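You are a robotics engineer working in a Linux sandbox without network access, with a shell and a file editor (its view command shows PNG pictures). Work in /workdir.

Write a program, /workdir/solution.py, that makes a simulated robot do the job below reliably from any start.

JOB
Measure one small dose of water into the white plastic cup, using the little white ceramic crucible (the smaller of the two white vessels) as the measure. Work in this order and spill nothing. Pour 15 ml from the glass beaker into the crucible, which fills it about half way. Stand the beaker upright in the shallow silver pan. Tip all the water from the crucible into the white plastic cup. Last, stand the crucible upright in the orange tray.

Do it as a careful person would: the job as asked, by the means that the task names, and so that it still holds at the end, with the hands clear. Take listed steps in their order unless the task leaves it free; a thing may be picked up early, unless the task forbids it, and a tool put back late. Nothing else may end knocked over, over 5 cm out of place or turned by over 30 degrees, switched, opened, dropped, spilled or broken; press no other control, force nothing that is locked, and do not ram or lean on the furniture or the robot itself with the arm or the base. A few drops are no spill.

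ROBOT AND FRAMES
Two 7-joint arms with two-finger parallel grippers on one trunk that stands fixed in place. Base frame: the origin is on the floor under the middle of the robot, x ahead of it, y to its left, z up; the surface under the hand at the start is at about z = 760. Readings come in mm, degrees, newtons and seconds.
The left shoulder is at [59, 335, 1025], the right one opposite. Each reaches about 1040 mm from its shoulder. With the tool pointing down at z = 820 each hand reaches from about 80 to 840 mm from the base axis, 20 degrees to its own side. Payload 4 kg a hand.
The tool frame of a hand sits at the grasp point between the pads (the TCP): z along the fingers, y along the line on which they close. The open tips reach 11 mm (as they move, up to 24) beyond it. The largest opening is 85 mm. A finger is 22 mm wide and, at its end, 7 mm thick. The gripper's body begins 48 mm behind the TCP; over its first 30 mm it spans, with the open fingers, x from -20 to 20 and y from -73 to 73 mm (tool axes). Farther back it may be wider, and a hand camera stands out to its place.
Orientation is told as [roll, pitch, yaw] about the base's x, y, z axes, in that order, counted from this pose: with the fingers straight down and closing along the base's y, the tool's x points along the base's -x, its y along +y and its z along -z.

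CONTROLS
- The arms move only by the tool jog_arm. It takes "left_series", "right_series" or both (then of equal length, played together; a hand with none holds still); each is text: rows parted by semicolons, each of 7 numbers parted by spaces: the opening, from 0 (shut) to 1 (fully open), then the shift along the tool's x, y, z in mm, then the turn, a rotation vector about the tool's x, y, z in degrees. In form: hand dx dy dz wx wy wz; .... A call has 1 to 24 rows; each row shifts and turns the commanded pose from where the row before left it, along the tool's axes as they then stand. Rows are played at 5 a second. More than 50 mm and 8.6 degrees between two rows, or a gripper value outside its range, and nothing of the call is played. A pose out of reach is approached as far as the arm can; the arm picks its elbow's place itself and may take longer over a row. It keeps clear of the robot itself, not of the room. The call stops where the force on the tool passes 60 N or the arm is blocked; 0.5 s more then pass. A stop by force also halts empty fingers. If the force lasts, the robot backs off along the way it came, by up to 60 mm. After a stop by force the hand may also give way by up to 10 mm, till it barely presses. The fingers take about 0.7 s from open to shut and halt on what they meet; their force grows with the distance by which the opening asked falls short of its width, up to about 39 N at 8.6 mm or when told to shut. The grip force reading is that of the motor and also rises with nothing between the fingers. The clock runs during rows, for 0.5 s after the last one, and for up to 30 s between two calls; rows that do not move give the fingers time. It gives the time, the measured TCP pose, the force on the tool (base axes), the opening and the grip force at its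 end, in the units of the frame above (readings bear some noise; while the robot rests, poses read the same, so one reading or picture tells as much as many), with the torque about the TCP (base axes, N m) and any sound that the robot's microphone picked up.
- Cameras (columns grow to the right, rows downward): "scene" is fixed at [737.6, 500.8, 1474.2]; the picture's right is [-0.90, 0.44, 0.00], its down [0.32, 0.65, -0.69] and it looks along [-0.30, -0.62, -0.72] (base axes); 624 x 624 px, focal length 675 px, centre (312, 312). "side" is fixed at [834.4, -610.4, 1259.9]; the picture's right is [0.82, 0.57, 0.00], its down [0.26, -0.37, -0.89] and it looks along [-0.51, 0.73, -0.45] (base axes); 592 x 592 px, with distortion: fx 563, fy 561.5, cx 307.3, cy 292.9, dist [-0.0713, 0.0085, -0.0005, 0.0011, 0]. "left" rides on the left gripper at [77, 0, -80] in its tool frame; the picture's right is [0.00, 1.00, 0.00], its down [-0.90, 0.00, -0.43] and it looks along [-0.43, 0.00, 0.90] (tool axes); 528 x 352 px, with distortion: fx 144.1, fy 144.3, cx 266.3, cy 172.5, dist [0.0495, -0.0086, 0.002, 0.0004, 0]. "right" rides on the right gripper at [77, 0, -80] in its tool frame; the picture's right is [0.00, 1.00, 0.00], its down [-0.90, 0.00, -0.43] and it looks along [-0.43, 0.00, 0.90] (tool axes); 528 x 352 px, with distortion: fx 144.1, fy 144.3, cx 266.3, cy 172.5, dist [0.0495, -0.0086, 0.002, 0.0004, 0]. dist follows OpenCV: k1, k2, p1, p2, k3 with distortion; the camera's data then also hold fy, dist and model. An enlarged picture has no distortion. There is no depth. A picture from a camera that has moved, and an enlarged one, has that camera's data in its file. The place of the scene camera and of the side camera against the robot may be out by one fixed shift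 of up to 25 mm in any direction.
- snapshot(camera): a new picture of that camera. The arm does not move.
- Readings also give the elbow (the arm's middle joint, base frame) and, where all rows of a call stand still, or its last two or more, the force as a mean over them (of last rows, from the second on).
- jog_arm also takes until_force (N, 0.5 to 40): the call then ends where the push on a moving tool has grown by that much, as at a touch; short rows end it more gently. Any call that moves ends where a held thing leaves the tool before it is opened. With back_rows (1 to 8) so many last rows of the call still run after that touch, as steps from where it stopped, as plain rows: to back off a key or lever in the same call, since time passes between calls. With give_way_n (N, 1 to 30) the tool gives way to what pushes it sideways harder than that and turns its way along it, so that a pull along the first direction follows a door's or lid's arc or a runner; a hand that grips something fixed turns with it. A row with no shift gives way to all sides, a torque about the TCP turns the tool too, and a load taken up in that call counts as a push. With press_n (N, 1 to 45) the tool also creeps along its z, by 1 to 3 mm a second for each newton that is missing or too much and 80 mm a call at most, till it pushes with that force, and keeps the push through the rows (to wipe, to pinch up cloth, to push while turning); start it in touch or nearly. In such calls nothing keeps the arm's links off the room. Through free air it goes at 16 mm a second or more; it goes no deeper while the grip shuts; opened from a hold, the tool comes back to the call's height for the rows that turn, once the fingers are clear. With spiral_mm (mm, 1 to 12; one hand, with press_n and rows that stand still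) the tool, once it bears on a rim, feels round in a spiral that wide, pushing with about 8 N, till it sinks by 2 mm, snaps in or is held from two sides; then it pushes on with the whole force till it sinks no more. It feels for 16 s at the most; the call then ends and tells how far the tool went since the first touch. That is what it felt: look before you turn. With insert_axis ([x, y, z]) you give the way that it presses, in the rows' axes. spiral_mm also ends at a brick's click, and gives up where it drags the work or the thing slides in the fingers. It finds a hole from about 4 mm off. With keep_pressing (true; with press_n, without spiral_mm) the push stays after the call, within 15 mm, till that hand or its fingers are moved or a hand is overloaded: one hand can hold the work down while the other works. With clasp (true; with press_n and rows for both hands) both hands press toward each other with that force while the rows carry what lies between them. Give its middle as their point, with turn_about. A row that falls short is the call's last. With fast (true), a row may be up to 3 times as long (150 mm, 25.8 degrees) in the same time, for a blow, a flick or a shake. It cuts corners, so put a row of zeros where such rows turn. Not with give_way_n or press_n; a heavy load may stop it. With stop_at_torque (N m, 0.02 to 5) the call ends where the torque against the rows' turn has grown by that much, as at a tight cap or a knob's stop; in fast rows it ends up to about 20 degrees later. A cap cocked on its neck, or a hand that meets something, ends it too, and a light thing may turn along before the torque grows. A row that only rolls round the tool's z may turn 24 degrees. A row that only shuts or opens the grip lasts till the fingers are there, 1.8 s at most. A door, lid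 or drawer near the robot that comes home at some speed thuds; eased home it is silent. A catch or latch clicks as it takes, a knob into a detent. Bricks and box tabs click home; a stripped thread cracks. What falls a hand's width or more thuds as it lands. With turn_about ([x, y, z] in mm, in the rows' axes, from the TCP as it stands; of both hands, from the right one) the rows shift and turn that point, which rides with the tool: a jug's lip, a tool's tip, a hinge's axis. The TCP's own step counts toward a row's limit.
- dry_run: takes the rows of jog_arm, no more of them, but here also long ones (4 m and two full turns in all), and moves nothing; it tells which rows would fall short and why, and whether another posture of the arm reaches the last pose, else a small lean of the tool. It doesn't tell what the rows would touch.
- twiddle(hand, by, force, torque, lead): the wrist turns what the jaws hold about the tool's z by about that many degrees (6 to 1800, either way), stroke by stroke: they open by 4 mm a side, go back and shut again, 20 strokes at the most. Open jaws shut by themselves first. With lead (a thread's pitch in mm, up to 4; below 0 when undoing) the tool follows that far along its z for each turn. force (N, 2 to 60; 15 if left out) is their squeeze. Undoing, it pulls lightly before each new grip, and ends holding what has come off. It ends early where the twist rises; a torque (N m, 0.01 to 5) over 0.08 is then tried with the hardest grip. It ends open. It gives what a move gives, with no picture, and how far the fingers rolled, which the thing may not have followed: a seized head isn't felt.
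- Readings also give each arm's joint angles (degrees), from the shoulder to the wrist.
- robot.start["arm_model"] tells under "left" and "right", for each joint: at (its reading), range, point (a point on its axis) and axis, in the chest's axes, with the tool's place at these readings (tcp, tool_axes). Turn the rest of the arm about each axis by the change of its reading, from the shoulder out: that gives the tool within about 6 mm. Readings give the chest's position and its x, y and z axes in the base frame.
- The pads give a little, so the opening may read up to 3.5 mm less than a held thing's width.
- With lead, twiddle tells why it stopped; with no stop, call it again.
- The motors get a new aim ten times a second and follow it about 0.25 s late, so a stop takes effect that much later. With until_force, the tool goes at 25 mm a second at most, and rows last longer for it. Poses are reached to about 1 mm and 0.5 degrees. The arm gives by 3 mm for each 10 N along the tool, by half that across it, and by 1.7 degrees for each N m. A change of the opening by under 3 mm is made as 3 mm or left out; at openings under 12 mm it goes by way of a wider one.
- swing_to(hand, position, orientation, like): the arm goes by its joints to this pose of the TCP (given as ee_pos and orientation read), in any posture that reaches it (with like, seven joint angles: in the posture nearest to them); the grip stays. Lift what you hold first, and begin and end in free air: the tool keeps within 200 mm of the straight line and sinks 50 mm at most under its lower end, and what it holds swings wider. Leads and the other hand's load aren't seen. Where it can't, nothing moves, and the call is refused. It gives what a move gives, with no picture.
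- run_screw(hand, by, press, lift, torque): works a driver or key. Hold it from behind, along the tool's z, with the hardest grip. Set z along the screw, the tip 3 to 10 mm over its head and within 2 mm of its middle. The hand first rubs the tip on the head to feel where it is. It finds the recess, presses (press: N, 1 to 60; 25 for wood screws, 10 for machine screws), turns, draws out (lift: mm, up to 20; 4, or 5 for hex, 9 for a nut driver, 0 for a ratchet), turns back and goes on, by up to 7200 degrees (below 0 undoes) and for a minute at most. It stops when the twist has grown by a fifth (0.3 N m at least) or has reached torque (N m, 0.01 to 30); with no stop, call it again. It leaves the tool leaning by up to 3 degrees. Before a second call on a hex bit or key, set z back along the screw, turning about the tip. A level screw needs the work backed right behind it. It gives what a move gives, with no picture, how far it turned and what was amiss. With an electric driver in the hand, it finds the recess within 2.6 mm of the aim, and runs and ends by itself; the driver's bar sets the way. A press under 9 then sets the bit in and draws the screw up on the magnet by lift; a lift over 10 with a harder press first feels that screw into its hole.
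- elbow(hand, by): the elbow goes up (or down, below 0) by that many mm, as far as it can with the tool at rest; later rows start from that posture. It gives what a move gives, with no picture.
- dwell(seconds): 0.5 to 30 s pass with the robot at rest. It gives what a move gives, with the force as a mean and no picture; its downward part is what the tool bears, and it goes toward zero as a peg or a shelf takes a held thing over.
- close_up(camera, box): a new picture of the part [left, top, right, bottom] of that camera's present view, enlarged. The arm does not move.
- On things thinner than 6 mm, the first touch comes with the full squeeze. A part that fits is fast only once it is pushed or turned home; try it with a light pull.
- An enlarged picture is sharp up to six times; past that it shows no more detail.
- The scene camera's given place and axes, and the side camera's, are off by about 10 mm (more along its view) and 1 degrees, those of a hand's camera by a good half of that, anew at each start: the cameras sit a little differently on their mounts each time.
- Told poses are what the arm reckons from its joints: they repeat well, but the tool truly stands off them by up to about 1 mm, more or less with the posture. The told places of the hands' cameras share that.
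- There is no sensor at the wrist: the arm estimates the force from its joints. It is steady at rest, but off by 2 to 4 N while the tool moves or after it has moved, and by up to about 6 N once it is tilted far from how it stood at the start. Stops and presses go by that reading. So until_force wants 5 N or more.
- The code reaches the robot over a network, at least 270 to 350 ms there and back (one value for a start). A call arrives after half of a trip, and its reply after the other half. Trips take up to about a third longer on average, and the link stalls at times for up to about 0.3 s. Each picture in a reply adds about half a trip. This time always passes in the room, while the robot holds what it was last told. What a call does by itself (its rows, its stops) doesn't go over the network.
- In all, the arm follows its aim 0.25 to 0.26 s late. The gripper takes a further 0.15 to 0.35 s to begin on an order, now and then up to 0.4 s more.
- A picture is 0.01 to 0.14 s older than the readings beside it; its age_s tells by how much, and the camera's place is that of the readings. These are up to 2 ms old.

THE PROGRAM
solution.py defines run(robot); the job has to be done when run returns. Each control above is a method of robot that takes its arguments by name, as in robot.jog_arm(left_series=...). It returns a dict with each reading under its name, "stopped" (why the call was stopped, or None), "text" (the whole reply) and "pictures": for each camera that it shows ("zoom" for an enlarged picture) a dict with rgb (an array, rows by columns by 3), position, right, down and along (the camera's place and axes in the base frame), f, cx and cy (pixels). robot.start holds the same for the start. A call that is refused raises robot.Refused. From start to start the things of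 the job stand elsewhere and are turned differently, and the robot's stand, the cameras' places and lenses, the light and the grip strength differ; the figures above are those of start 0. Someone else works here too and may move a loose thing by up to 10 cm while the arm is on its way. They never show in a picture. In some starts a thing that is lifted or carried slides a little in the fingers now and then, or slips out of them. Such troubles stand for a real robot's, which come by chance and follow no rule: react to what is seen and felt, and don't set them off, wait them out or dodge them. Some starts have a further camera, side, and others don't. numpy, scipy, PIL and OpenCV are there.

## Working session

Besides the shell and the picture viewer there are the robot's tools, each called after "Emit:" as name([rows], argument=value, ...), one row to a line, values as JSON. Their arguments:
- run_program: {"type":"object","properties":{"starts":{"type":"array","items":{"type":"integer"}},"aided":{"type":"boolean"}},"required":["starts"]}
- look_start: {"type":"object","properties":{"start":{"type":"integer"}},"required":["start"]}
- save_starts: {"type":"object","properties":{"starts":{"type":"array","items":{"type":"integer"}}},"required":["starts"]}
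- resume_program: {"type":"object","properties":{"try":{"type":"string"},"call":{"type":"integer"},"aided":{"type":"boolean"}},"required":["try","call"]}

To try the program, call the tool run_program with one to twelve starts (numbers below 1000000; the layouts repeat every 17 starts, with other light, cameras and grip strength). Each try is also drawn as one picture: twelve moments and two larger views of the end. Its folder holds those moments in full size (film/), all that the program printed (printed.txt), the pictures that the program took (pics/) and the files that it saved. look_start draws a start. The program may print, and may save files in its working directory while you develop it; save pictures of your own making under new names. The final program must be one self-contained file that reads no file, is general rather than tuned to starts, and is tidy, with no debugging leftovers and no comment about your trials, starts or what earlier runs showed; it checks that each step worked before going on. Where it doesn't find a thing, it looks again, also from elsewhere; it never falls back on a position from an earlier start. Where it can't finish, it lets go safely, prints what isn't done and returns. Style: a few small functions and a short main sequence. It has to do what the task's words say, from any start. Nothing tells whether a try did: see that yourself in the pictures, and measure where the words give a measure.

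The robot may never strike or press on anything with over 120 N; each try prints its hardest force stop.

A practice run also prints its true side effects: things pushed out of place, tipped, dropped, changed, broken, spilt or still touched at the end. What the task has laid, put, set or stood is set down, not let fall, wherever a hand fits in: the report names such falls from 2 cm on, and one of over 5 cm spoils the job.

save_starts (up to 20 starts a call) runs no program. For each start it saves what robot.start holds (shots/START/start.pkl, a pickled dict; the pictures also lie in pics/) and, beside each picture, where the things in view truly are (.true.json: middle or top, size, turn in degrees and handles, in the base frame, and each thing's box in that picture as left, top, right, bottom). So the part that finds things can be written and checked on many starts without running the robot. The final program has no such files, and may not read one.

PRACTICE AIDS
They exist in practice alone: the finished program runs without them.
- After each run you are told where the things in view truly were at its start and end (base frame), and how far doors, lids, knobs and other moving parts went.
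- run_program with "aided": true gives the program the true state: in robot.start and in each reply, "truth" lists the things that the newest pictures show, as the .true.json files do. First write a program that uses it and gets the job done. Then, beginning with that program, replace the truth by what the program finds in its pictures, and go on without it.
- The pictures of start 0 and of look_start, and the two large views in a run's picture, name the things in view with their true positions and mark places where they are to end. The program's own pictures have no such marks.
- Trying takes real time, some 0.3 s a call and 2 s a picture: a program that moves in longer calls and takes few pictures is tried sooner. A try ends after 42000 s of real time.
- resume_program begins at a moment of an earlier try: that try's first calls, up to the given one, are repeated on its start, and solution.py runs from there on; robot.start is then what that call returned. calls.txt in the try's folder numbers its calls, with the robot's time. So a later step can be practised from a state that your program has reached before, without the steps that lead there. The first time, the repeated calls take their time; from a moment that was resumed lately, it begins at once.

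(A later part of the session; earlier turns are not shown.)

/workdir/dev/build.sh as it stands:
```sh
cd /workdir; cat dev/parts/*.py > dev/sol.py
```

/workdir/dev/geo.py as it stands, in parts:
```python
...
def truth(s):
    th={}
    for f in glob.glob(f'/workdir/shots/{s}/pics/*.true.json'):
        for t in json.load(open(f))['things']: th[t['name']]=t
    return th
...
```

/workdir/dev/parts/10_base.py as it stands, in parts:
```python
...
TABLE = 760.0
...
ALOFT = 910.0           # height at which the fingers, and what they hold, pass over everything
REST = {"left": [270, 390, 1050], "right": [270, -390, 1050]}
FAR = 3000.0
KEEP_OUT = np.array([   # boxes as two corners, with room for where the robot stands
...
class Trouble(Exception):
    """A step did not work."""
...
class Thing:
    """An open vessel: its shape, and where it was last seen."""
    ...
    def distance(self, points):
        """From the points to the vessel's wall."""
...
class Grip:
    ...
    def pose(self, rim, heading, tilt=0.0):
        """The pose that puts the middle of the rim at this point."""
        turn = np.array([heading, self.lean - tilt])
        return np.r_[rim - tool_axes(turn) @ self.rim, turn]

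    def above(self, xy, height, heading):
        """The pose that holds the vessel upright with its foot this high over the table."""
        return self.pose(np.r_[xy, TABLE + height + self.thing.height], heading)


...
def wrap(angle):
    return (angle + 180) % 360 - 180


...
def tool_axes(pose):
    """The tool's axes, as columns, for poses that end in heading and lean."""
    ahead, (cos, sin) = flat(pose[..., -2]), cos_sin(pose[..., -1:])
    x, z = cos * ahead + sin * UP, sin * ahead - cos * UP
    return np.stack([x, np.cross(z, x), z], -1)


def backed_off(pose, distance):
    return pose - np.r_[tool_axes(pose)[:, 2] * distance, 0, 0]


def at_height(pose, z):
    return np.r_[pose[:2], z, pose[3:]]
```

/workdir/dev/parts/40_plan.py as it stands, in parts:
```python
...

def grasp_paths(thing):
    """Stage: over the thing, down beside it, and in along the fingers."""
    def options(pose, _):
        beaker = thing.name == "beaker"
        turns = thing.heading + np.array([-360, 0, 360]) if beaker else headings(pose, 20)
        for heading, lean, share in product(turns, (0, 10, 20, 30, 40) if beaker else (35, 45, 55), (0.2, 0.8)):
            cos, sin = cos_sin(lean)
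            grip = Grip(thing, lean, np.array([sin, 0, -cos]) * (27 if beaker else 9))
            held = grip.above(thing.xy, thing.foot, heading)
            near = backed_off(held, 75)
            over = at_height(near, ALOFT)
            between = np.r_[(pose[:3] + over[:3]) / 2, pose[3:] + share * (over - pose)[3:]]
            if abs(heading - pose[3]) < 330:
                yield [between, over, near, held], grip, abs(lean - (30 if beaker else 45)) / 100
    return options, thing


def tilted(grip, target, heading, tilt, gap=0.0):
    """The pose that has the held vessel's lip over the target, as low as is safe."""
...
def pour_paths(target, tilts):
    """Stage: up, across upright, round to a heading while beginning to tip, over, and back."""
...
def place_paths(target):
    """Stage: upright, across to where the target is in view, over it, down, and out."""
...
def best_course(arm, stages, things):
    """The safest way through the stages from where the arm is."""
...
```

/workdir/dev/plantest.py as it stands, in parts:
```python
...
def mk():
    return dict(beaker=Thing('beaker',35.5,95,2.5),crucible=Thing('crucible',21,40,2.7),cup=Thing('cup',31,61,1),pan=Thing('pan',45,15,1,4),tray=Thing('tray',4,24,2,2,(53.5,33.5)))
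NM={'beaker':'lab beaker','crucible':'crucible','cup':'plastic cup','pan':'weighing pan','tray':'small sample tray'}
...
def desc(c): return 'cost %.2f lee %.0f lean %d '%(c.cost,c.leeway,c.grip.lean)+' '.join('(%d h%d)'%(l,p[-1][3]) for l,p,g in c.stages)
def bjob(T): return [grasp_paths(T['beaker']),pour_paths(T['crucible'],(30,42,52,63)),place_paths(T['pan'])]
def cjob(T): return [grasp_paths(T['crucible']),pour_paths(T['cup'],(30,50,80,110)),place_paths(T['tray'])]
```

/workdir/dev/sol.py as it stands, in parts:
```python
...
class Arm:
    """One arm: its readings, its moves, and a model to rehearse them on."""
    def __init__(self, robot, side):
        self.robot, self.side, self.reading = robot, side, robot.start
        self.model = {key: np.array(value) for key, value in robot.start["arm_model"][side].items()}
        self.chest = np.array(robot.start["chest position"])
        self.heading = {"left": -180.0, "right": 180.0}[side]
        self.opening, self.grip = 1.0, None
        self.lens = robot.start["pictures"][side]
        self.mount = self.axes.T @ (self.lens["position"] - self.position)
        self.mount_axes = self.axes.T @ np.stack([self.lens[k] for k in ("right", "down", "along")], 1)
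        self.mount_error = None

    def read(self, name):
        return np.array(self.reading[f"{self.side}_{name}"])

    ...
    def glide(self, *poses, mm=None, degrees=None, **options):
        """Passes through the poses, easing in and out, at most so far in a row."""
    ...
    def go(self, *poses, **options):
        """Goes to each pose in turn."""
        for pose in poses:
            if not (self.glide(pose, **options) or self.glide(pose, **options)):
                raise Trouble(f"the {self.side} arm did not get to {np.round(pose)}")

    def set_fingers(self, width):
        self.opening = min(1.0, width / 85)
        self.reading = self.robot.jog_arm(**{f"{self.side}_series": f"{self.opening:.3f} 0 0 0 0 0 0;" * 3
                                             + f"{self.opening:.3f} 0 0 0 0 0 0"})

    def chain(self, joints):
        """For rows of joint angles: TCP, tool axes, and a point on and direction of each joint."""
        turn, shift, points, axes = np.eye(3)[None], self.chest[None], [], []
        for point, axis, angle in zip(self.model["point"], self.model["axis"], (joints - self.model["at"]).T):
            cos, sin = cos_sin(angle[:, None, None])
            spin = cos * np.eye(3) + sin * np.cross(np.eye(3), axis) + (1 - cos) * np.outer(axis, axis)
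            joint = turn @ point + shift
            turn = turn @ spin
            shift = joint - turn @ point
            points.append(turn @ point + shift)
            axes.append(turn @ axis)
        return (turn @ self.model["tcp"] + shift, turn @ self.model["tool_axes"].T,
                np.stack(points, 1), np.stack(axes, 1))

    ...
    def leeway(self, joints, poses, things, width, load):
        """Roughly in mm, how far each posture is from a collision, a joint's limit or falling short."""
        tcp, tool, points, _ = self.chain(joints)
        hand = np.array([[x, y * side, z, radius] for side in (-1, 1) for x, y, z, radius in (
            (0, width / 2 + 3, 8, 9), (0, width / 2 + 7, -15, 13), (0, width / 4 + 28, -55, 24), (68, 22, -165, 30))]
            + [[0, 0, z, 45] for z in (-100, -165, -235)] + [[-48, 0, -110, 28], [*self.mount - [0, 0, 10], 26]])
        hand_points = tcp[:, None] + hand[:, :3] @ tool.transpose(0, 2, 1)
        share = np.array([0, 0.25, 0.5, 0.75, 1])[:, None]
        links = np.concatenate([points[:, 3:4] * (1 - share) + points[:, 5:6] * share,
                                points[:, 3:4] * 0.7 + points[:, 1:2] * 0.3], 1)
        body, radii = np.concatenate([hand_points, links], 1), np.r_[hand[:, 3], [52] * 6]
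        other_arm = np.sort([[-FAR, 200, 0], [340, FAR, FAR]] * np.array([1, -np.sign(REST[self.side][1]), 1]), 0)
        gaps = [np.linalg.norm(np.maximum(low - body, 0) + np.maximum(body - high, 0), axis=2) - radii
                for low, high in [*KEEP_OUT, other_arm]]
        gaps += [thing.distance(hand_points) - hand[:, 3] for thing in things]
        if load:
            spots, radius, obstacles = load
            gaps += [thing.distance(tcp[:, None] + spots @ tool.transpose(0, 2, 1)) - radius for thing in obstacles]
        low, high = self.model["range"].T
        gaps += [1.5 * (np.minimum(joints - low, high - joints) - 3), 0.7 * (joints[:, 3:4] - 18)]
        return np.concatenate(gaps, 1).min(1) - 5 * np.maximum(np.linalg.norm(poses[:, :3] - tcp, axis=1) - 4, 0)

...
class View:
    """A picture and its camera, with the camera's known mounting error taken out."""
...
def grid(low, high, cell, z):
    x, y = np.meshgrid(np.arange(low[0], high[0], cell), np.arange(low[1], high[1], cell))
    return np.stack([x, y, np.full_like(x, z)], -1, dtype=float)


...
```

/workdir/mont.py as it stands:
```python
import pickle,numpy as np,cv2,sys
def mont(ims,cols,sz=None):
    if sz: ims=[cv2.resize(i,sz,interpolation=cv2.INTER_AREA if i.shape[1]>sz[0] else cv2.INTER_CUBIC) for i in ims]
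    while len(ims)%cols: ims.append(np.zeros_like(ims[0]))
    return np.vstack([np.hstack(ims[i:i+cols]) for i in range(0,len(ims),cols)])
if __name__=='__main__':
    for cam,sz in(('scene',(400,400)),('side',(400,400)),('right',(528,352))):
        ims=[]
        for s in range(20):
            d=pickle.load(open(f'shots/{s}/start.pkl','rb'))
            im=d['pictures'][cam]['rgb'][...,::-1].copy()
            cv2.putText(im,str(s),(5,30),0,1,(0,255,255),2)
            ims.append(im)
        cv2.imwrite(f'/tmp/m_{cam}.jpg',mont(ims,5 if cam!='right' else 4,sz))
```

```bash
cd /workdir; python3 - <<'E'
p='/workdir/dev/parts/40_plan.py'; s=open(p).read()
s=s.replace('''def grasp_paths(thing):''','''def between(pose, end, share):
    """A waypoint in front of the wall cabinet, with a share of the turn done."""
    x, y = (pose[:2] + end[:2]) / 2
    return np.r_[min(x, 390), np.clip(y, -220, 220), ALOFT, pose[3:] + share * (end - pose)[3:]]


def free_paths(end):
    """Stage: with an empty hand to a pose."""
    def options(pose, _):
        for share in (0.1, 0.5, 0.9):
            yield [between(pose, end, share), end], None, 0
    return options, None


def grasp_paths(thing):''')
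s=s.replace('''            between = np.r_[(pose[:3] + over[:3]) / 2, pose[3:] + share * (over - pose)[3:]]
''','').replace("yield [between, over, near, held]","yield [between(pose, over, share), over, near, held]")
open(p,'w').write(s)
p='/workdir/dev/parts/10_base.py'; s=open(p).read()
s=s.replace('''REST = {"left": [270, 390, 1050], "right": [270, -390, 1050]}
''','''REST = np.array([280, 380, 1030, 0, 0])     # of the left hand; the right hand's poses are mirrored
TOUR = np.array([[380, 140, 950, -180, 0], [390, 140, ALOFT, -90, 15], [410, 140, ALOFT, 0, 30]])
''')
open(p,'w').write(s)
p='/workdir/dev/parts/20_arm.py'; s=open(p).read()
s=s.replace('''        self.heading = {"left": -180.0, "right": 180.0}[side]
''','''        self.mirror = np.array([1, 1, 1, 1, 1] if side == "left" else [1, -1, 1, -1, 1])
        self.heading = -180.0 * self.mirror[3]
''').replace("np.array([1, -np.sign(REST[self.side][1]), 1])","self.mirror[:3] * [1, -1, 1]").replace("self.mount_error = None","self.mount_error = np.zeros(6)")
s=s.replace('''    def chain(self''','''    def lift_elbow(self, by):
        if by:
            self.reading = self.robot.elbow(hand=self.side, by=by)

    def snapshot(self):
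        return View(self.robot.snapshot(camera=self.side)["pictures"][self.side], self.mount_error)

    def close_up(self, centre, radius):
        """An enlarged view of what lies within the radius of the centre; None if that is out of sight."""
        axes = self.axes @ self.mount_axes
        lens = dict(self.lens, position=self.position + self.axes @ self.mount,
                    right=axes[:, 0], down=axes[:, 1], along=axes[:, 2])
        pixels = View(lens, self.mount_error).pixels(centre + radius * AROUND)
        size = np.array(lens["rgb"].shape[1::-1])
        low, high = np.clip([pixels.min(0), pixels.max(0)], 0, size).astype(int)
        if np.any(high - low < 0.6 * np.ptp(pixels, axis=0)) or np.any(high - low < 12):
            return None
        reply = self.robot.close_up(camera=self.side, box=[*low.tolist(), *high.tolist()])
        return View(reply["pictures"]["zoom"], self.mount_error)

    def chain(self''')
open(p,'w').write(s)
p='/workdir/dev/parts/10_base.py'; s=open(p).read()
s=s.replace('''FAR = 3000.0''','''ANGLES = np.arange(0, 360, 3.0)
AROUND = np.stack([np.cos(np.radians(ANGLES)), np.sin(np.radians(ANGLES)), 0 * ANGLES], 1)
FAR = 3000.0''')
open(p,'w').write(s)
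E
cat > dev/collect.py <<'E'
import sys,pickle,time,os; sys.path.insert(0,'/workdir/dev')
from sol import *
from plantest import mk,NM,desc,bjob,cjob
np.set_printoptions(suppress=True,precision=1,linewidth=200)
class Proxy:
    def __init__(s,robot):
        s.r=robot; s.start=robot.start; s.Refused=robot.Refused; s.n=0; s.tag=''; s.truth={}; s.last=robot.start; s.log=open('log.txt','w'); s.see(robot.start); s.extra={}
        pickle.dump(robot.start,open('start.pkl','wb'))
    def see(s,r):
        t=r.get('truth') or []
        if isinstance(t,dict): t=t.get('things',[])
        for x in t: s.truth[x['name']]=x
    def __getattr__(s,name):
        def call(**kw):
            r=getattr(s.r,name)(**kw); s.n+=1; s.see(r)
            if r.get('pictures'):
                pickle.dump(dict(pic=list(r['pictures'].values())[0],state={k:v for k,v in s.last.items() if k!='pictures'},truth=dict(s.truth),kw=kw,**s.extra),open('p%03d_%s.pkl'%(s.n,s.tag),'wb'))
            else:
                s.last=r; h=kw.get('hand') or ('left' if 'left_series' in kw else 'right')
                if h+'_ee_pos' in r: print(s.n,'%.1f'%r['clock'],name,h,kw.get('by',''),r[h+'_ee_pos'],r[h+'_orientation'],r[h+'_joint angles'],r[h+'_gripper_width'],r[h+'_wrist_force'],r['stopped'],file=s.log,flush=True)
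            return r
        return call
def run(robot):
    R=Proxy(robot); T=mk(); things=list(T.values()); L,Rt=Arm(R,'left'),Arm(R,'right')
    def upd(*ts):
        for t in ts:
            x=R.truth[NM[t.name]]; xy=np.array(x['centre'][:2])
            if t.xy is not None and np.linalg.norm(xy-t.xy)>6: print('MOVED',t.name,t.xy,xy,R.n,R.tag)
            t.xy=xy; t.heading=wrap(x['yaw']+180)
    def look(a,t,tag,m=14):
        R.tag=f'{tag}_{a.side}_{t.name}'; a.close_up(t.top,t.radius+sum(t.half[:1])*1.2+m); upd(t)
    def inhand(a,tag):
        R.tag=f'{tag}_{a.side}_{a.grip.thing.name}'; R.extra=dict(grip=(a.grip.lean,a.grip.rim)); a.close_up(a.position+a.axes@a.grip.rim,a.grip.thing.radius+12)
    def begin(a,stages):
        c=best_course(a,stages,things); lift,path,grip=c.stages[0]
        if grip: print(a.side,desc(c))
        if c.leeway<-10: raise Trouble('no plan %.0f'%c.leeway)
        a.lift_elbow(lift); return path,grip
    def park(a): a.go(*begin(a,[free_paths(REST*a.mirror)])[0])
    def pick(a,t,later):
        path,grip=begin(a,[grasp_paths(t)]+later); a.set_fingers(t.gape); a.go(*path[:2]); look(a,t,'over'); a.go(path[2]); look(a,t,'near')
        a.go(path[3],mm=8,until_force=10); look(a,t,'at'); a.set_fingers(0); a.grip=grip; print('width',a.read('gripper_width'),a.read('finger_force')); inhand(a,'shut')
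        a.go(at_height(a.pose,ALOFT),mm=14); inhand(a,'lifted')
    def place(a,t):
        path,grip=begin(a,[place_paths(t)]); a.go(*path[:2]); 
        if t.name in T: look(a,t,'short')
        inhand(a,'carried'); a.go(path[2]); a.go(path[3]+[0,0,8,0,0]); a.glide(path[3]-[0,0,6,0,0],mm=1.5,until_force=6); print('touch',a.pose[2]-path[3][2],a.reading['stopped'])
        a.set_fingers(grip.thing.gape); a.grip=None; a.go(path[4],mm=15); grip.thing.xy=t.xy; grip.thing.foot=t.floor; look(a,grip.thing,'placed')
        if t.name in T: look(a,t,'placed')
        a.go(path[5]); park(a)
    def pour(a,t,tilts,later,n):
        path,grip=begin(a,[pour_paths(t,tilts)]+later); a.go(*path[:3]); look(a,t,'turned'); inhand(a,'turned')
        a.glide(*path[3:3+n],mm=10,degrees=4); look(a,t,'tilt',8); inhand(a,'tilt'); a.glide(*path[3:2+n][::-1],path[-1],mm=10,degrees=4)
    upd(*things)
    Rt.go(np.array([350,-300,1080,180,0.]))
    for a in (L,Rt):
        for i,p in enumerate(TOUR*a.mirror):
            a.go(p); R.tag=f'tour{i}_{a.side}'; a.snapshot()
            for t in things: look(a,t,f'tour{i}',25)
        park(a)
    R.tag='scene'; R.snapshot(camera='scene')
    if best_course(Rt,bjob(T),things).leeway<0:
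        pts=grid((440,-150),(560,50),10,TABLE).reshape(-1,3); room=np.min([t.distance(pts) for t in things],0)
        spot=Thing('spot',0,0,0,xy=pts[np.argmax(np.minimum(room,100)-np.linalg.norm(pts[:,:2]-[480,-60],axis=1)/5),:2])
        pick(L,T['crucible'],[place_paths(spot)]); place(L,spot)
    pick(Rt,T['beaker'],bjob(T)[1:]); pour(Rt,T['crucible'],(30,40,52,63),bjob(T)[2:],2); place(Rt,T['pan'])
    a=min((L,Rt),key=lambda a:best_course(a,cjob(T),things).cost+(a is Rt))
    pick(a,T['crucible'],cjob(T)[1:]); pour(a,T['cup'],(30,50,80,110),cjob(T)[2:],4); place(a,T['tray'])
E
cat > solution.py <<'E'
import sys; sys.path.insert(0,'/workdir/dev')
from collect import run
E
sh dev/build.sh; python3 -c "import solution"
```

```text
(no output)
```

Emit:
run_program(starts=[2,10], aided=true)

```text
start 2: the program ran to its end; ended at 296 s after 139 calls; force stops 0; side effects: none; picture: runs/009_start2/film.png
truly, at the start (base frame, mm): lab beaker middle [505.0, -203.0, 807.0], turned -172.0 degrees; crucible middle [721.0, -17.0, 780.0], turned 0.0 degrees; weighing pan middle [705.0, -127.0, 768.0], turned -46.0 degrees; plastic cup middle [488.0, 58.0, 790.0], turned 89.0 degrees; small sample tray middle [533.0, 239.0, 772.0], turned 159.0 degrees
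truly, at the end (base frame, mm): lab beaker middle [705.0, -128.0, 811.0], turned -142.0 degrees; crucible middle [532.0, 238.0, 784.0], turned 75.0 degrees; weighing pan middle [705.0, -128.0, 767.0], turned -46.0 degrees; plastic cup middle [488.0, 58.0, 790.0], turned 89.0 degrees; small sample tray middle [533.0, 239.0, 772.0], turned 159.0 degrees; bench cloth middle [413.0, 618.0, 901.0], its own corners [[300.0, 707.0, 901.0], [322.0, 511.0, 901.0], [519.0, 532.0, 901.0], [497.0, 728.0, 901.0]], 100% lying open; keyboard middle [560.0, -540.0, 773.0], turned -87.0 degrees; focus knob middle [460.0, 760.0, 948.0], turned to 0.0 degrees (shut 0.0, open 270.0); metallurgical microscope power switch middle [385.0, 800.0, 941.0], turned to -0.0 degrees (shut 0.0, open 24.0)
truly, parts that move: focus knob turns from 0 (shut) to 270 (open) degrees: 0 at the start, 0 to 0 on the way, 0 at the end; metallurgical microscope power switch turns from 0 (shut) to 24 (open) degrees: -0 at the start, -0 to -0 on the way, -0 at the end
left cost 0.50 lee 23 lean 35 (70 h-70) (0 h-70)
width 38.9 38.9
left cost 0.20 lee 23 lean 35 (0 h-70)
touch 0.2999999999999545 stopped in row 11 (left hand): the force on the tool changed by as much as was asked; the commanded pose now lies on the row's line, as far along as the tool got
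right cost 0.83 lee 17 lean 20 (0 h8) (0 h38) (-70 h68)
width 70.0 39.9
right cost 0.61 lee 17 lean 20 (0 h37) (-70 h67)
right cost 0.23 lee 21 lean 20 (-150 h37)
touch 0.20000000000004547 stopped in row 14 (right hand): the force on the tool changed by as much as was asked; the commanded pose now lies on the row's line, as far along as the tool got
left cost 0.85 lee 15 lean 45 (0 h-9) (0 h35) (0 h65)
width 40.9 39.8
left cost 0.66 lee 15 lean 45 (0 h35) (0 h65)
left cost 0.29 lee 16 lean 45 (0 h64)
touch 2.5 stopped in row 11 (left hand): the force on the tool changed by as much as was asked; the commanded pose now lies on the row's line, as far along as the tool got

start 10: the program ran to its end; ended at 261 s after 119 calls; force stops 0; side effects: spilled 34 ml or g; something was spilt; picture: runs/009_start10/film.png
truly, at the start (base frame, mm): lab beaker middle [547.0, -175.0, 807.0], turned 74.0 degrees; crucible middle [425.0, -8.0, 780.0], turned -40.0 degrees; weighing pan middle [757.0, -28.0, 768.0], turned 95.0 degrees; plastic cup middle [518.0, 226.0, 790.0], turned 88.0 degrees; small sample tray middle [689.0, 139.0, 772.0], turned -154.0 degrees
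truly, at the end (base frame, mm): lab beaker middle [550.0, -275.0, 812.0], turned 109.0 degrees; crucible middle [691.0, 138.0, 784.0], turned 50.0 degrees; weighing pan middle [757.0, -28.0, 768.0], turned 95.0 degrees; plastic cup middle [518.0, 226.0, 790.0], turned 88.0 degrees; small sample tray middle [689.0, 139.0, 772.0], turned -154.0 degrees; bench cloth middle [363.0, 618.0, 901.0], its own corners [[250.0, 707.0, 901.0], [272.0, 511.0, 901.0], [469.0, 532.0, 901.0], [447.0, 728.0, 901.0]], 100% lying open; keyboard middle [510.0, -542.0, 773.0], turned -87.0 degrees; focus knob middle [410.0, 760.0, 948.0], turned to 0.0 degrees (shut 0.0, open 270.0); metallurgical microscope power switch middle [335.0, 800.0, 941.0], turned to -0.0 degrees (shut 0.0, open 24.0)
truly, parts that move: focus knob turns from 0 (shut) to 270 (open) degrees: 0 at the start, 0 to 0 on the way, 0 at the end; metallurgical microscope power switch turns from 0 (shut) to 24 (open) degrees: -0 at the start, -0 to -0 on the way, -0 at the end
right cost 0.69 lee 21 lean 30 (-70 h-106) (0 h89) (-70 h59)
width 69.8 34.4
right cost 0.43 lee 24 lean 30 (0 h88) (-70 h58)
right cost 0.18 lee 25 lean 30 (-150 h44)
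touch -6.2000000000000455 None
MOVED beaker [757. -28.] [ 561. -264.] 76 placed_right_beaker
left cost 0.91 lee 15 lean 45 (70 h-150) (0 h-105) (0 h-75)
width 39.4 34.2
left cost 0.69 lee 15 lean 45 (0 h-105) (0 h-60)
left cost 0.31 lee 16 lean 45 (0 h-60)
touch 1.6000000000000227 stopped in row 13 (left hand): the force on the tool changed by as much as was asked; the commanded pose now lies on the row's line, as far along as the tool got
```

```bash
cd /workdir/runs/009_start10; awk '$1>=50 && $1<=76' log.txt | cut -c1-230; ls *.pkl | tr '\n' ' ' | cut -c900-1900
```

```text
51 85.6 jog_arm right  [546.1, -175.8, 828.0] [0.2, 30.1, 74.2] [50.3, 61.3, 46.1, 68.6, -14.7, 79.5, -117.8] 69.8 [-0.9, 0.1, 0.7] None
53 89.5 jog_arm right  [546.6, -175.7, 910.1] [0.4, 30.2, 74.2] [50.1, 55.5, 47.8, 63.9, -11.5, 88.7, -116.4] 69.4 [-1.0, 1.2, -2.8] None
55 92.4 jog_arm right  [546.5, -175.8, 910.4] [-0.2, 30.3, 74.0] [50.4, 55.4, 48.1, 64.3, -11.3, 88.3, -116.7] 69.4 [-2.6, 0.8, -3.0] None
56 96.9 jog_arm right  [505.5, -132.6, 909.7] [-0.4, 30.4, 138.7] [70.7, 34.8, 42.6, 103.5, 10.0, 41.9, -83.4] 66.7 [-1.2, 0.4, -4.1] None
57 101.4 jog_arm right  [465.5, -90.8, 911.1] [-0.2, 30.0, -156.0] [36.7, 17.0, 4.2, 125.0, 20.3, 8.7, -28.2] 66.7 [-0.5, 0.7, -6.1] None
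58 105.8 jog_arm right  [424.4, -48.9, 910.5] [-0.1, 30.0, -91.1] [-23.8, 42.7, -67.1, 112.0, 25.3, 32.7, 39.2] 64.4 [2.0, 0.3, -0.8] None
59 108.5 jog_arm right  [423.4, -58.0, 909.3] [0.0, 0.1, -91.0] [4.8, 37.7, -51.1, 95.8, 32.4, 62.4, 23.4] 64.4 [0.0, -0.9, -3.0] None
62 112.4 jog_arm right  [424.3, -58.5, 845.0] [0.0, -3.4, -90.9] [10.7, 43.2, -44.8, 98.1, 37.8, 57.4, 18.5] 32.8 [1.1, -1.6, -0.1] stopped in row 11 (right hand): the held thing left the tool; the commanded pose is now the measur
65 116.7 jog_arm right  [424.3, -58.5, 910.2] [-0.2, 0.0, -90.9] [5.3, 37.3, -50.1, 95.5, 31.5, 62.5, 24.4] 0.0 [-0.5, 1.6, -0.5] None
66 119.7 elbow right -150 [424.3, -58.5, 909.9] [-0.2, 0.0, -90.9] [-4.8, 64.2, -92.5, 95.2, 63.9, 90.0, -1.8] 0.0 [-1.7, -0.7, -0.7] None
67 122.4 jog_arm right  [424.2, -58.7, 910.2] [0.2, 29.8, -90.9] [-26.3, 76.7, -104.9, 112.6, 72.1, 68.4, -0.3] 0.0 [1.3, 2.3, -0.2] None
68 127.2 jog_arm right  [681.5, -101.0, 910.0] [-0.1, 30.3, -135.7] [-21.7, 74.3, -93.3, 83.7, 84.8, 66.2, -20.5] 0.0 [0.4, 0.3, -0.6] None
71 131.0 jog_arm right  [756.5, -28.5, 909.0] [-0.2, 30.1, -136.2] [-6.7, 76.4, -90.7, 59.7, 83.7, 67.7, -10.7] 0.0 [1.4, 0.4, -1.3] None
72 133.1 jog_arm right  [757.4, -28.3, 840.5] [0.0, 29.7, -136.1] [-7.3, 81.3, -87.3, 62.9, 87.5, 62.5, -13.1] 0.0 [-0.3, 1.2, -1.7] None
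73 137.1 jog_arm right  [757.4, -28.9, 825.8] [-0.1, 30.0, -135.8] [-7.8, 82.8, -87.2, 63.7, 88.7, 61.3, -13.2] 0.0 [-0.2, -0.4, 0.4] None
74 139.6 jog_arm right  [757.5, -28.9, 825.9] [-0.1, 30.0, -135.8] [-7.8, 82.8, -87.2, 63.7, 88.7, 61.3, -13.2] 85.0 [-0.1, -0.4, 0.4] None
75 142.5 jog_arm right  [729.4, -53.7, 897.5] [-0.1, 30.1, -135.8] [-12.3, 76.3, -90.5, 69.8, 84.8, 66.0, -15.2] 85.0 [0.5, 0.0, -1.1] None
tilt_right_crucible.pkl p064_tilt_right_beaker.pkl p069_short_right_pan.pkl p070_carried_right_beaker.pkl p076_placed_right_beaker.pkl p077_placed_right_pan.pkl p086_over_left_crucible.pkl p088_near_left_crucible.pkl p090_at_left_crucible.pkl p092_shut_left_crucible.pkl p094_lifted_left_crucible.pkl p098_turned_left_cup.pkl p099_turned_left_crucible.pkl p102_tilt_left_crucible.pkl p107_short_left_tray.pkl p108_carried_left_crucible.pkl p114_placed_left_crucible.pkl p115_placed_left_tray.pkl start.pkl 
```

View /workdir/runs/009_start10/film.png

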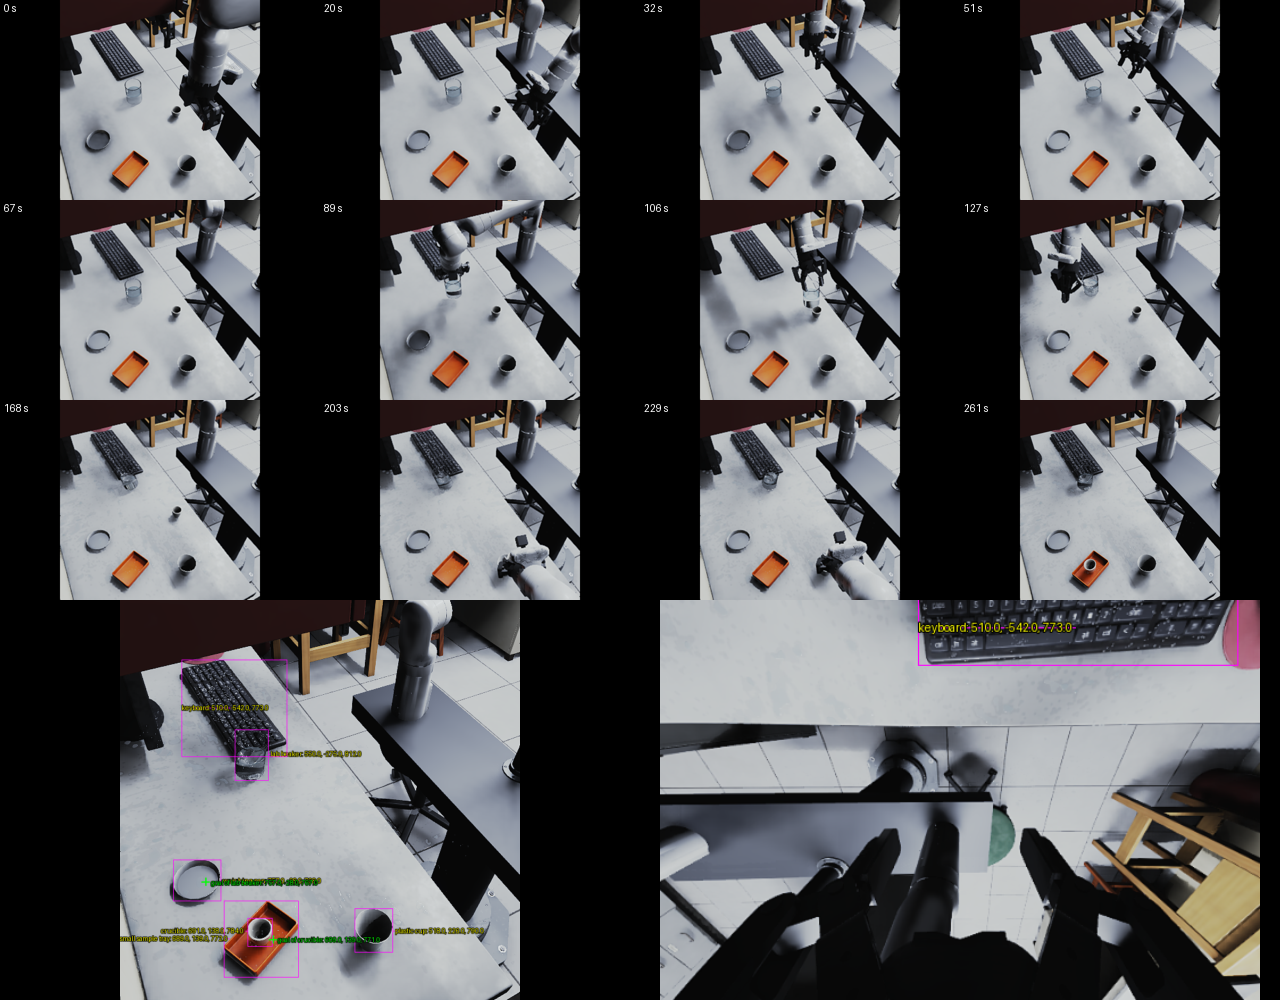

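```bash
cd /workdir; cat > dev/show.py <<'E'
import pickle,cv2,numpy as np,sys,glob
sys.path.insert(0,'/workdir')
from mont import mont
def get(f):
    if f.endswith('.png') or f.endswith('.jpg'): return cv2.imread(f)
    r=pickle.load(open(f if f.endswith('.pkl') else f+'.pkl','rb'))
    return (r['pic'] if 'pic' in r else list(r['pictures'].values())[0])['rgb'][...,::-1].copy()
def show(files,cols=3,out='/tmp/a.png',sz=(400,270)):
    ims=[]
    for f in files:
        p=get(f) if isinstance(f,str) else f
        k=min(sz[0]/p.shape[1],sz[1]/p.shape[0])
        p=cv2.resize(p,None,fx=k,fy=k,interpolation=cv2.INTER_AREA)[:sz[1],:sz[0]]
        q=np.zeros((sz[1],sz[0],3),np.uint8); q[:p.shape[0],:p.shape[1]]=p
        if isinstance(f,str): cv2.putText(q,f.split('start')[-1][:-4],(3,14),0,.45,(0,255,255),1)
        ims.append(q)
    cv2.imwrite(out,mont(ims,cols))
if __name__=='__main__':
    show([f for n in sys.argv[2:] for f in sorted(glob.glob('/workdir/runs/'+n))],int(sys.argv[1]))
E
python3 dev/show.py 3 '009_start10/p*_shut_right*' '009_start10/p*_lifted_right*' '009_start10/p*_turned_right_b*' '009_start2/p*_shut_right*' '009_start2/p*_lifted_right*' '009_start2/p*_turned_right_b*'; awk '$4=="right" && $1>=70 && $1<=95' runs/009_start2/log.txt | sed 's/\[[^]]*\]/&/' | awk '{print $1,$2,$(NF-4),$NF}' | tr '\n' ';'; grep -n "^6[0-2] \|^5[5-9] " runs/009_start10/calls.txt | cut -c1-200
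```

```text
70 131.2 85.1 None;72 133.0 85.1 None;74 138.1 85.1 None;76 140.7 70.0 None;78 144.0 70.0 None;80 147.1 70.0 None;81 150.2 70.0 None;82 152.9 70.0 None;85 157.7 70.0 None;88 162.6 70.0 None;89 166.6 70.0 None;90 169.3 70.0 None;91 173.6 70.0 None;94 177.1 70.0 None;95 179.2 70.0 None;55:55 92.4 s jog_arm
56:56 96.9 s jog_arm
57:57 101.4 s jog_arm
58:58 105.8 s jog_arm
59:59 108.5 s jog_arm
60:60 108.9 s close_up
61:61 109.5 s close_up
62:62 112.4 s jog_arm
```

View /tmp/a.png

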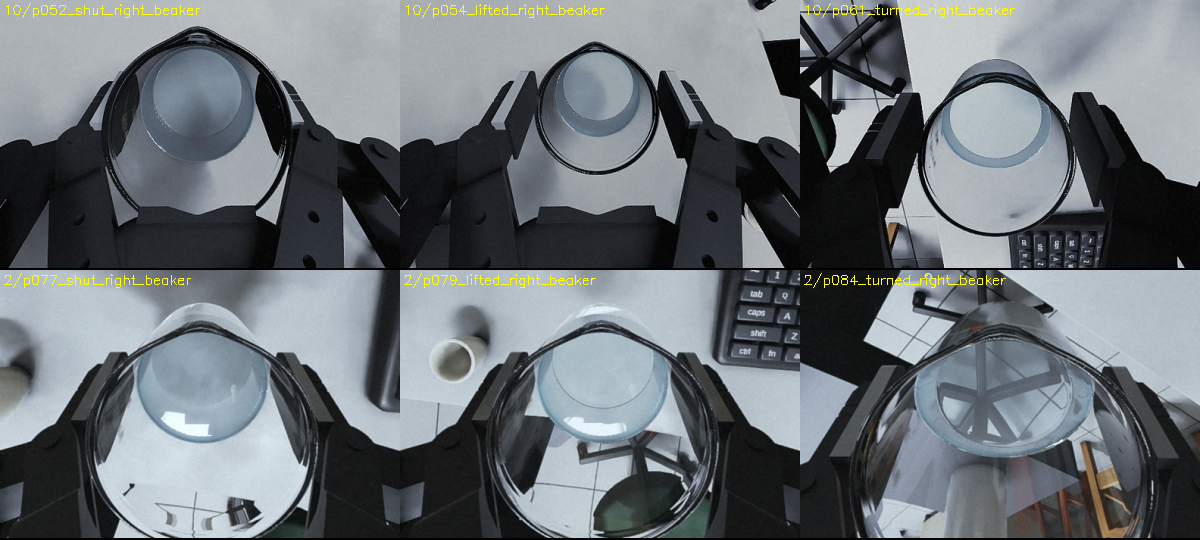

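```bash
cd /workdir; python3 dev/show.py 4 '009_start10/p*_tour2_right_[bcp]*' '009_start2/p*_tour1_right_[bcp]*' '009_start10/p*_near_left*' '009_start10/p*_lifted_left*' '009_start10/p*_turned_left_cup*' '009_start10/p*_tilt_left*' '009_start2/p*_short_right*' '009_start2/p*_placed_right_p*' '009_start2/p*_short_left*' '009_start2/p*_placed_left_t*'
```

```text
(no output)
```

View /tmp/a.png

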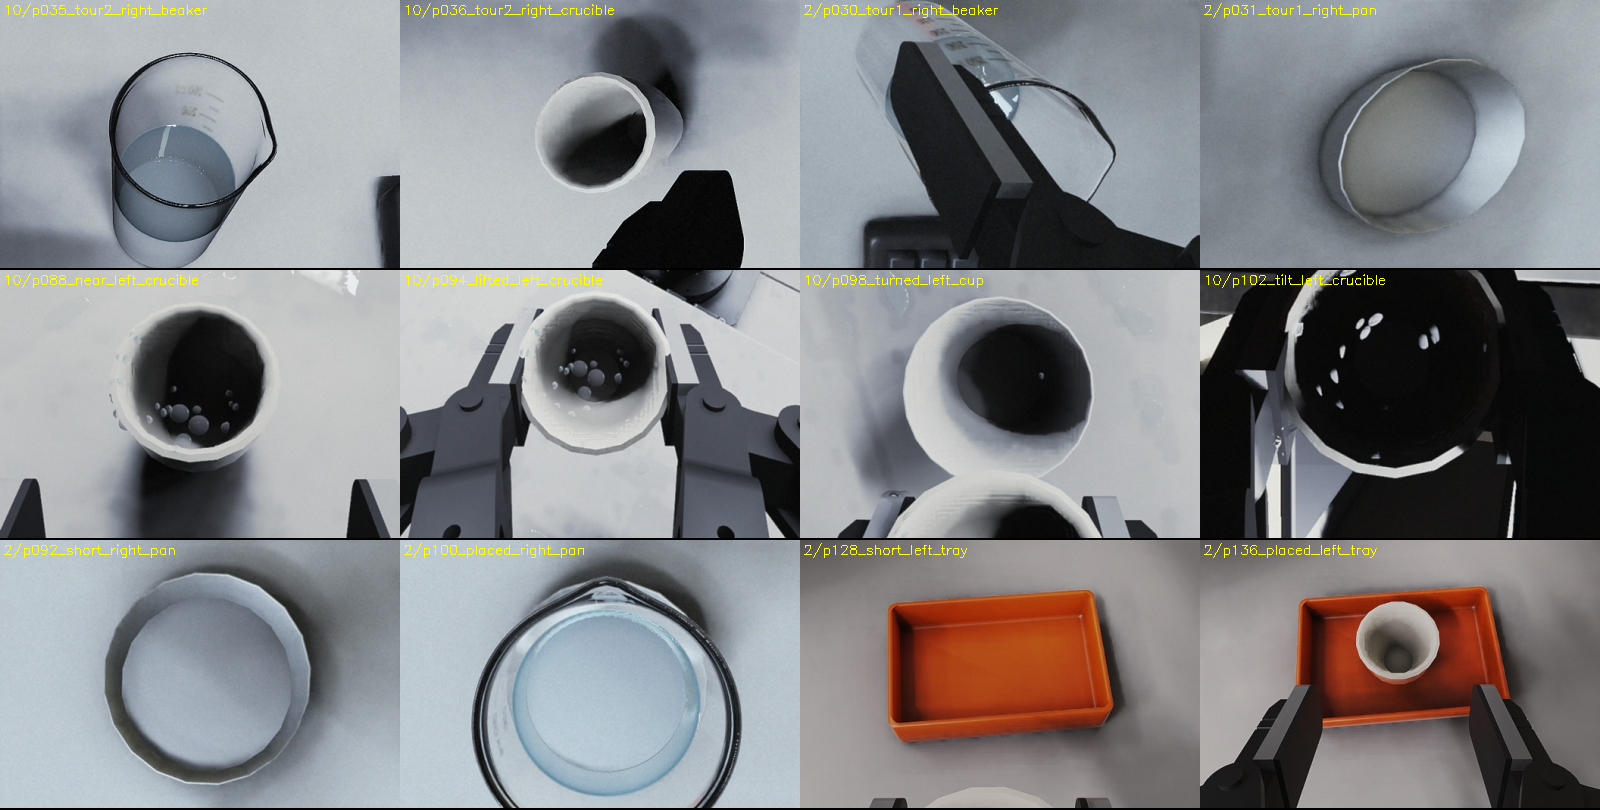

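```bash
cd /workdir; python3 - <<'E'
p='dev/collect.py'; s=open(p).read()
s=s.replace("a.close_up(a.position+a.axes@a.grip.rim,a.grip.thing.radius+12)\n","""a.close_up(a.position+a.axes@a.grip.rim,a.grip.thing.radius+12)
        g=a.grip; up=-tool_axes(np.array([0,g.lean]))[2]*-1; c=a.axes.T@(np.array(R.truth[NM[g.thing.name]]['centre'])-a.position)+up*g.thing.height/2; d=c-g.rim
        if np.linalg.norm(d)>2.5: print('SLID',tag,g.thing.name,d,'down %.1f'%(-d@up)); g.rim=c
        return np.linalg.norm(d)
""")
s=s.replace("""        a.go(at_height(a.pose,ALOFT),mm=14); inhand(a,'lifted')
""","""        ok=a.glide(a.pose+[0,0,25,0,0],mm=6); d=inhand(a,'raised')
        if ok and d<8: ok=a.glide(at_height(a.pose,ALOFT),mm=14); d=inhand(a,'lifted')
        if not ok or d>8:
            print('regrasp',a.reading['stopped']); down=grip.above(t.xy,0,a.pose[3])
            if ok: a.go(down+[0,0,6,0,0]); a.glide(down-[0,0,6,0,0],mm=1.5,until_force=6)
            a.set_fingers(t.gape); a.grip=None; a.go(backed_off(a.pose,75)); a.go(at_height(a.pose,ALOFT)); look(a,t,'again'); pick(a,t,later)
""")
s=s.replace("if grip: print(a.side,desc(c))","if grip: print(a.side,desc(c),file=R.log)").replace("print('width',a.read('gripper_width'),a.read('finger_force')); ","").replace("print('touch',a.pose[2]-path[3][2],a.reading['stopped'])","print('touch %.1f'%(a.pose[2]-path[3][2]),bool(a.reading['stopped']),end='; ')")
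s=s.replace("path,grip=begin(a,[place_paths(t)]); a.go(*path[:2]); ","path,grip=begin(a,[place_paths(t)]); a.go(*path[:2])")
s=s.replace("inhand(a,'carried'); a.go(path[2]);","inhand(a,'carried'); path[3]=grip.above(t.xy,t.floor,path[3][3]); a.go(at_height(path[3],ALOFT));")
s=s.replace("look(a,t,'turned'); inhand(a,'turned')\n","look(a,t,'turned'); inhand(a,'turned'); path[3:3+n]=[tilted(grip,t,path[3][3],x) for x in tilts[:n]]\n")
s=s.replace("look(a,t,'near')\n","look(a,t,'near'); path[3]=grip.above(t.xy,t.foot,path[3][3]); a.go(backed_off(path[3],70))\n")
open(p,'w').write(s)
E
python3 -c "import solution"
```

```text
(no output)
```

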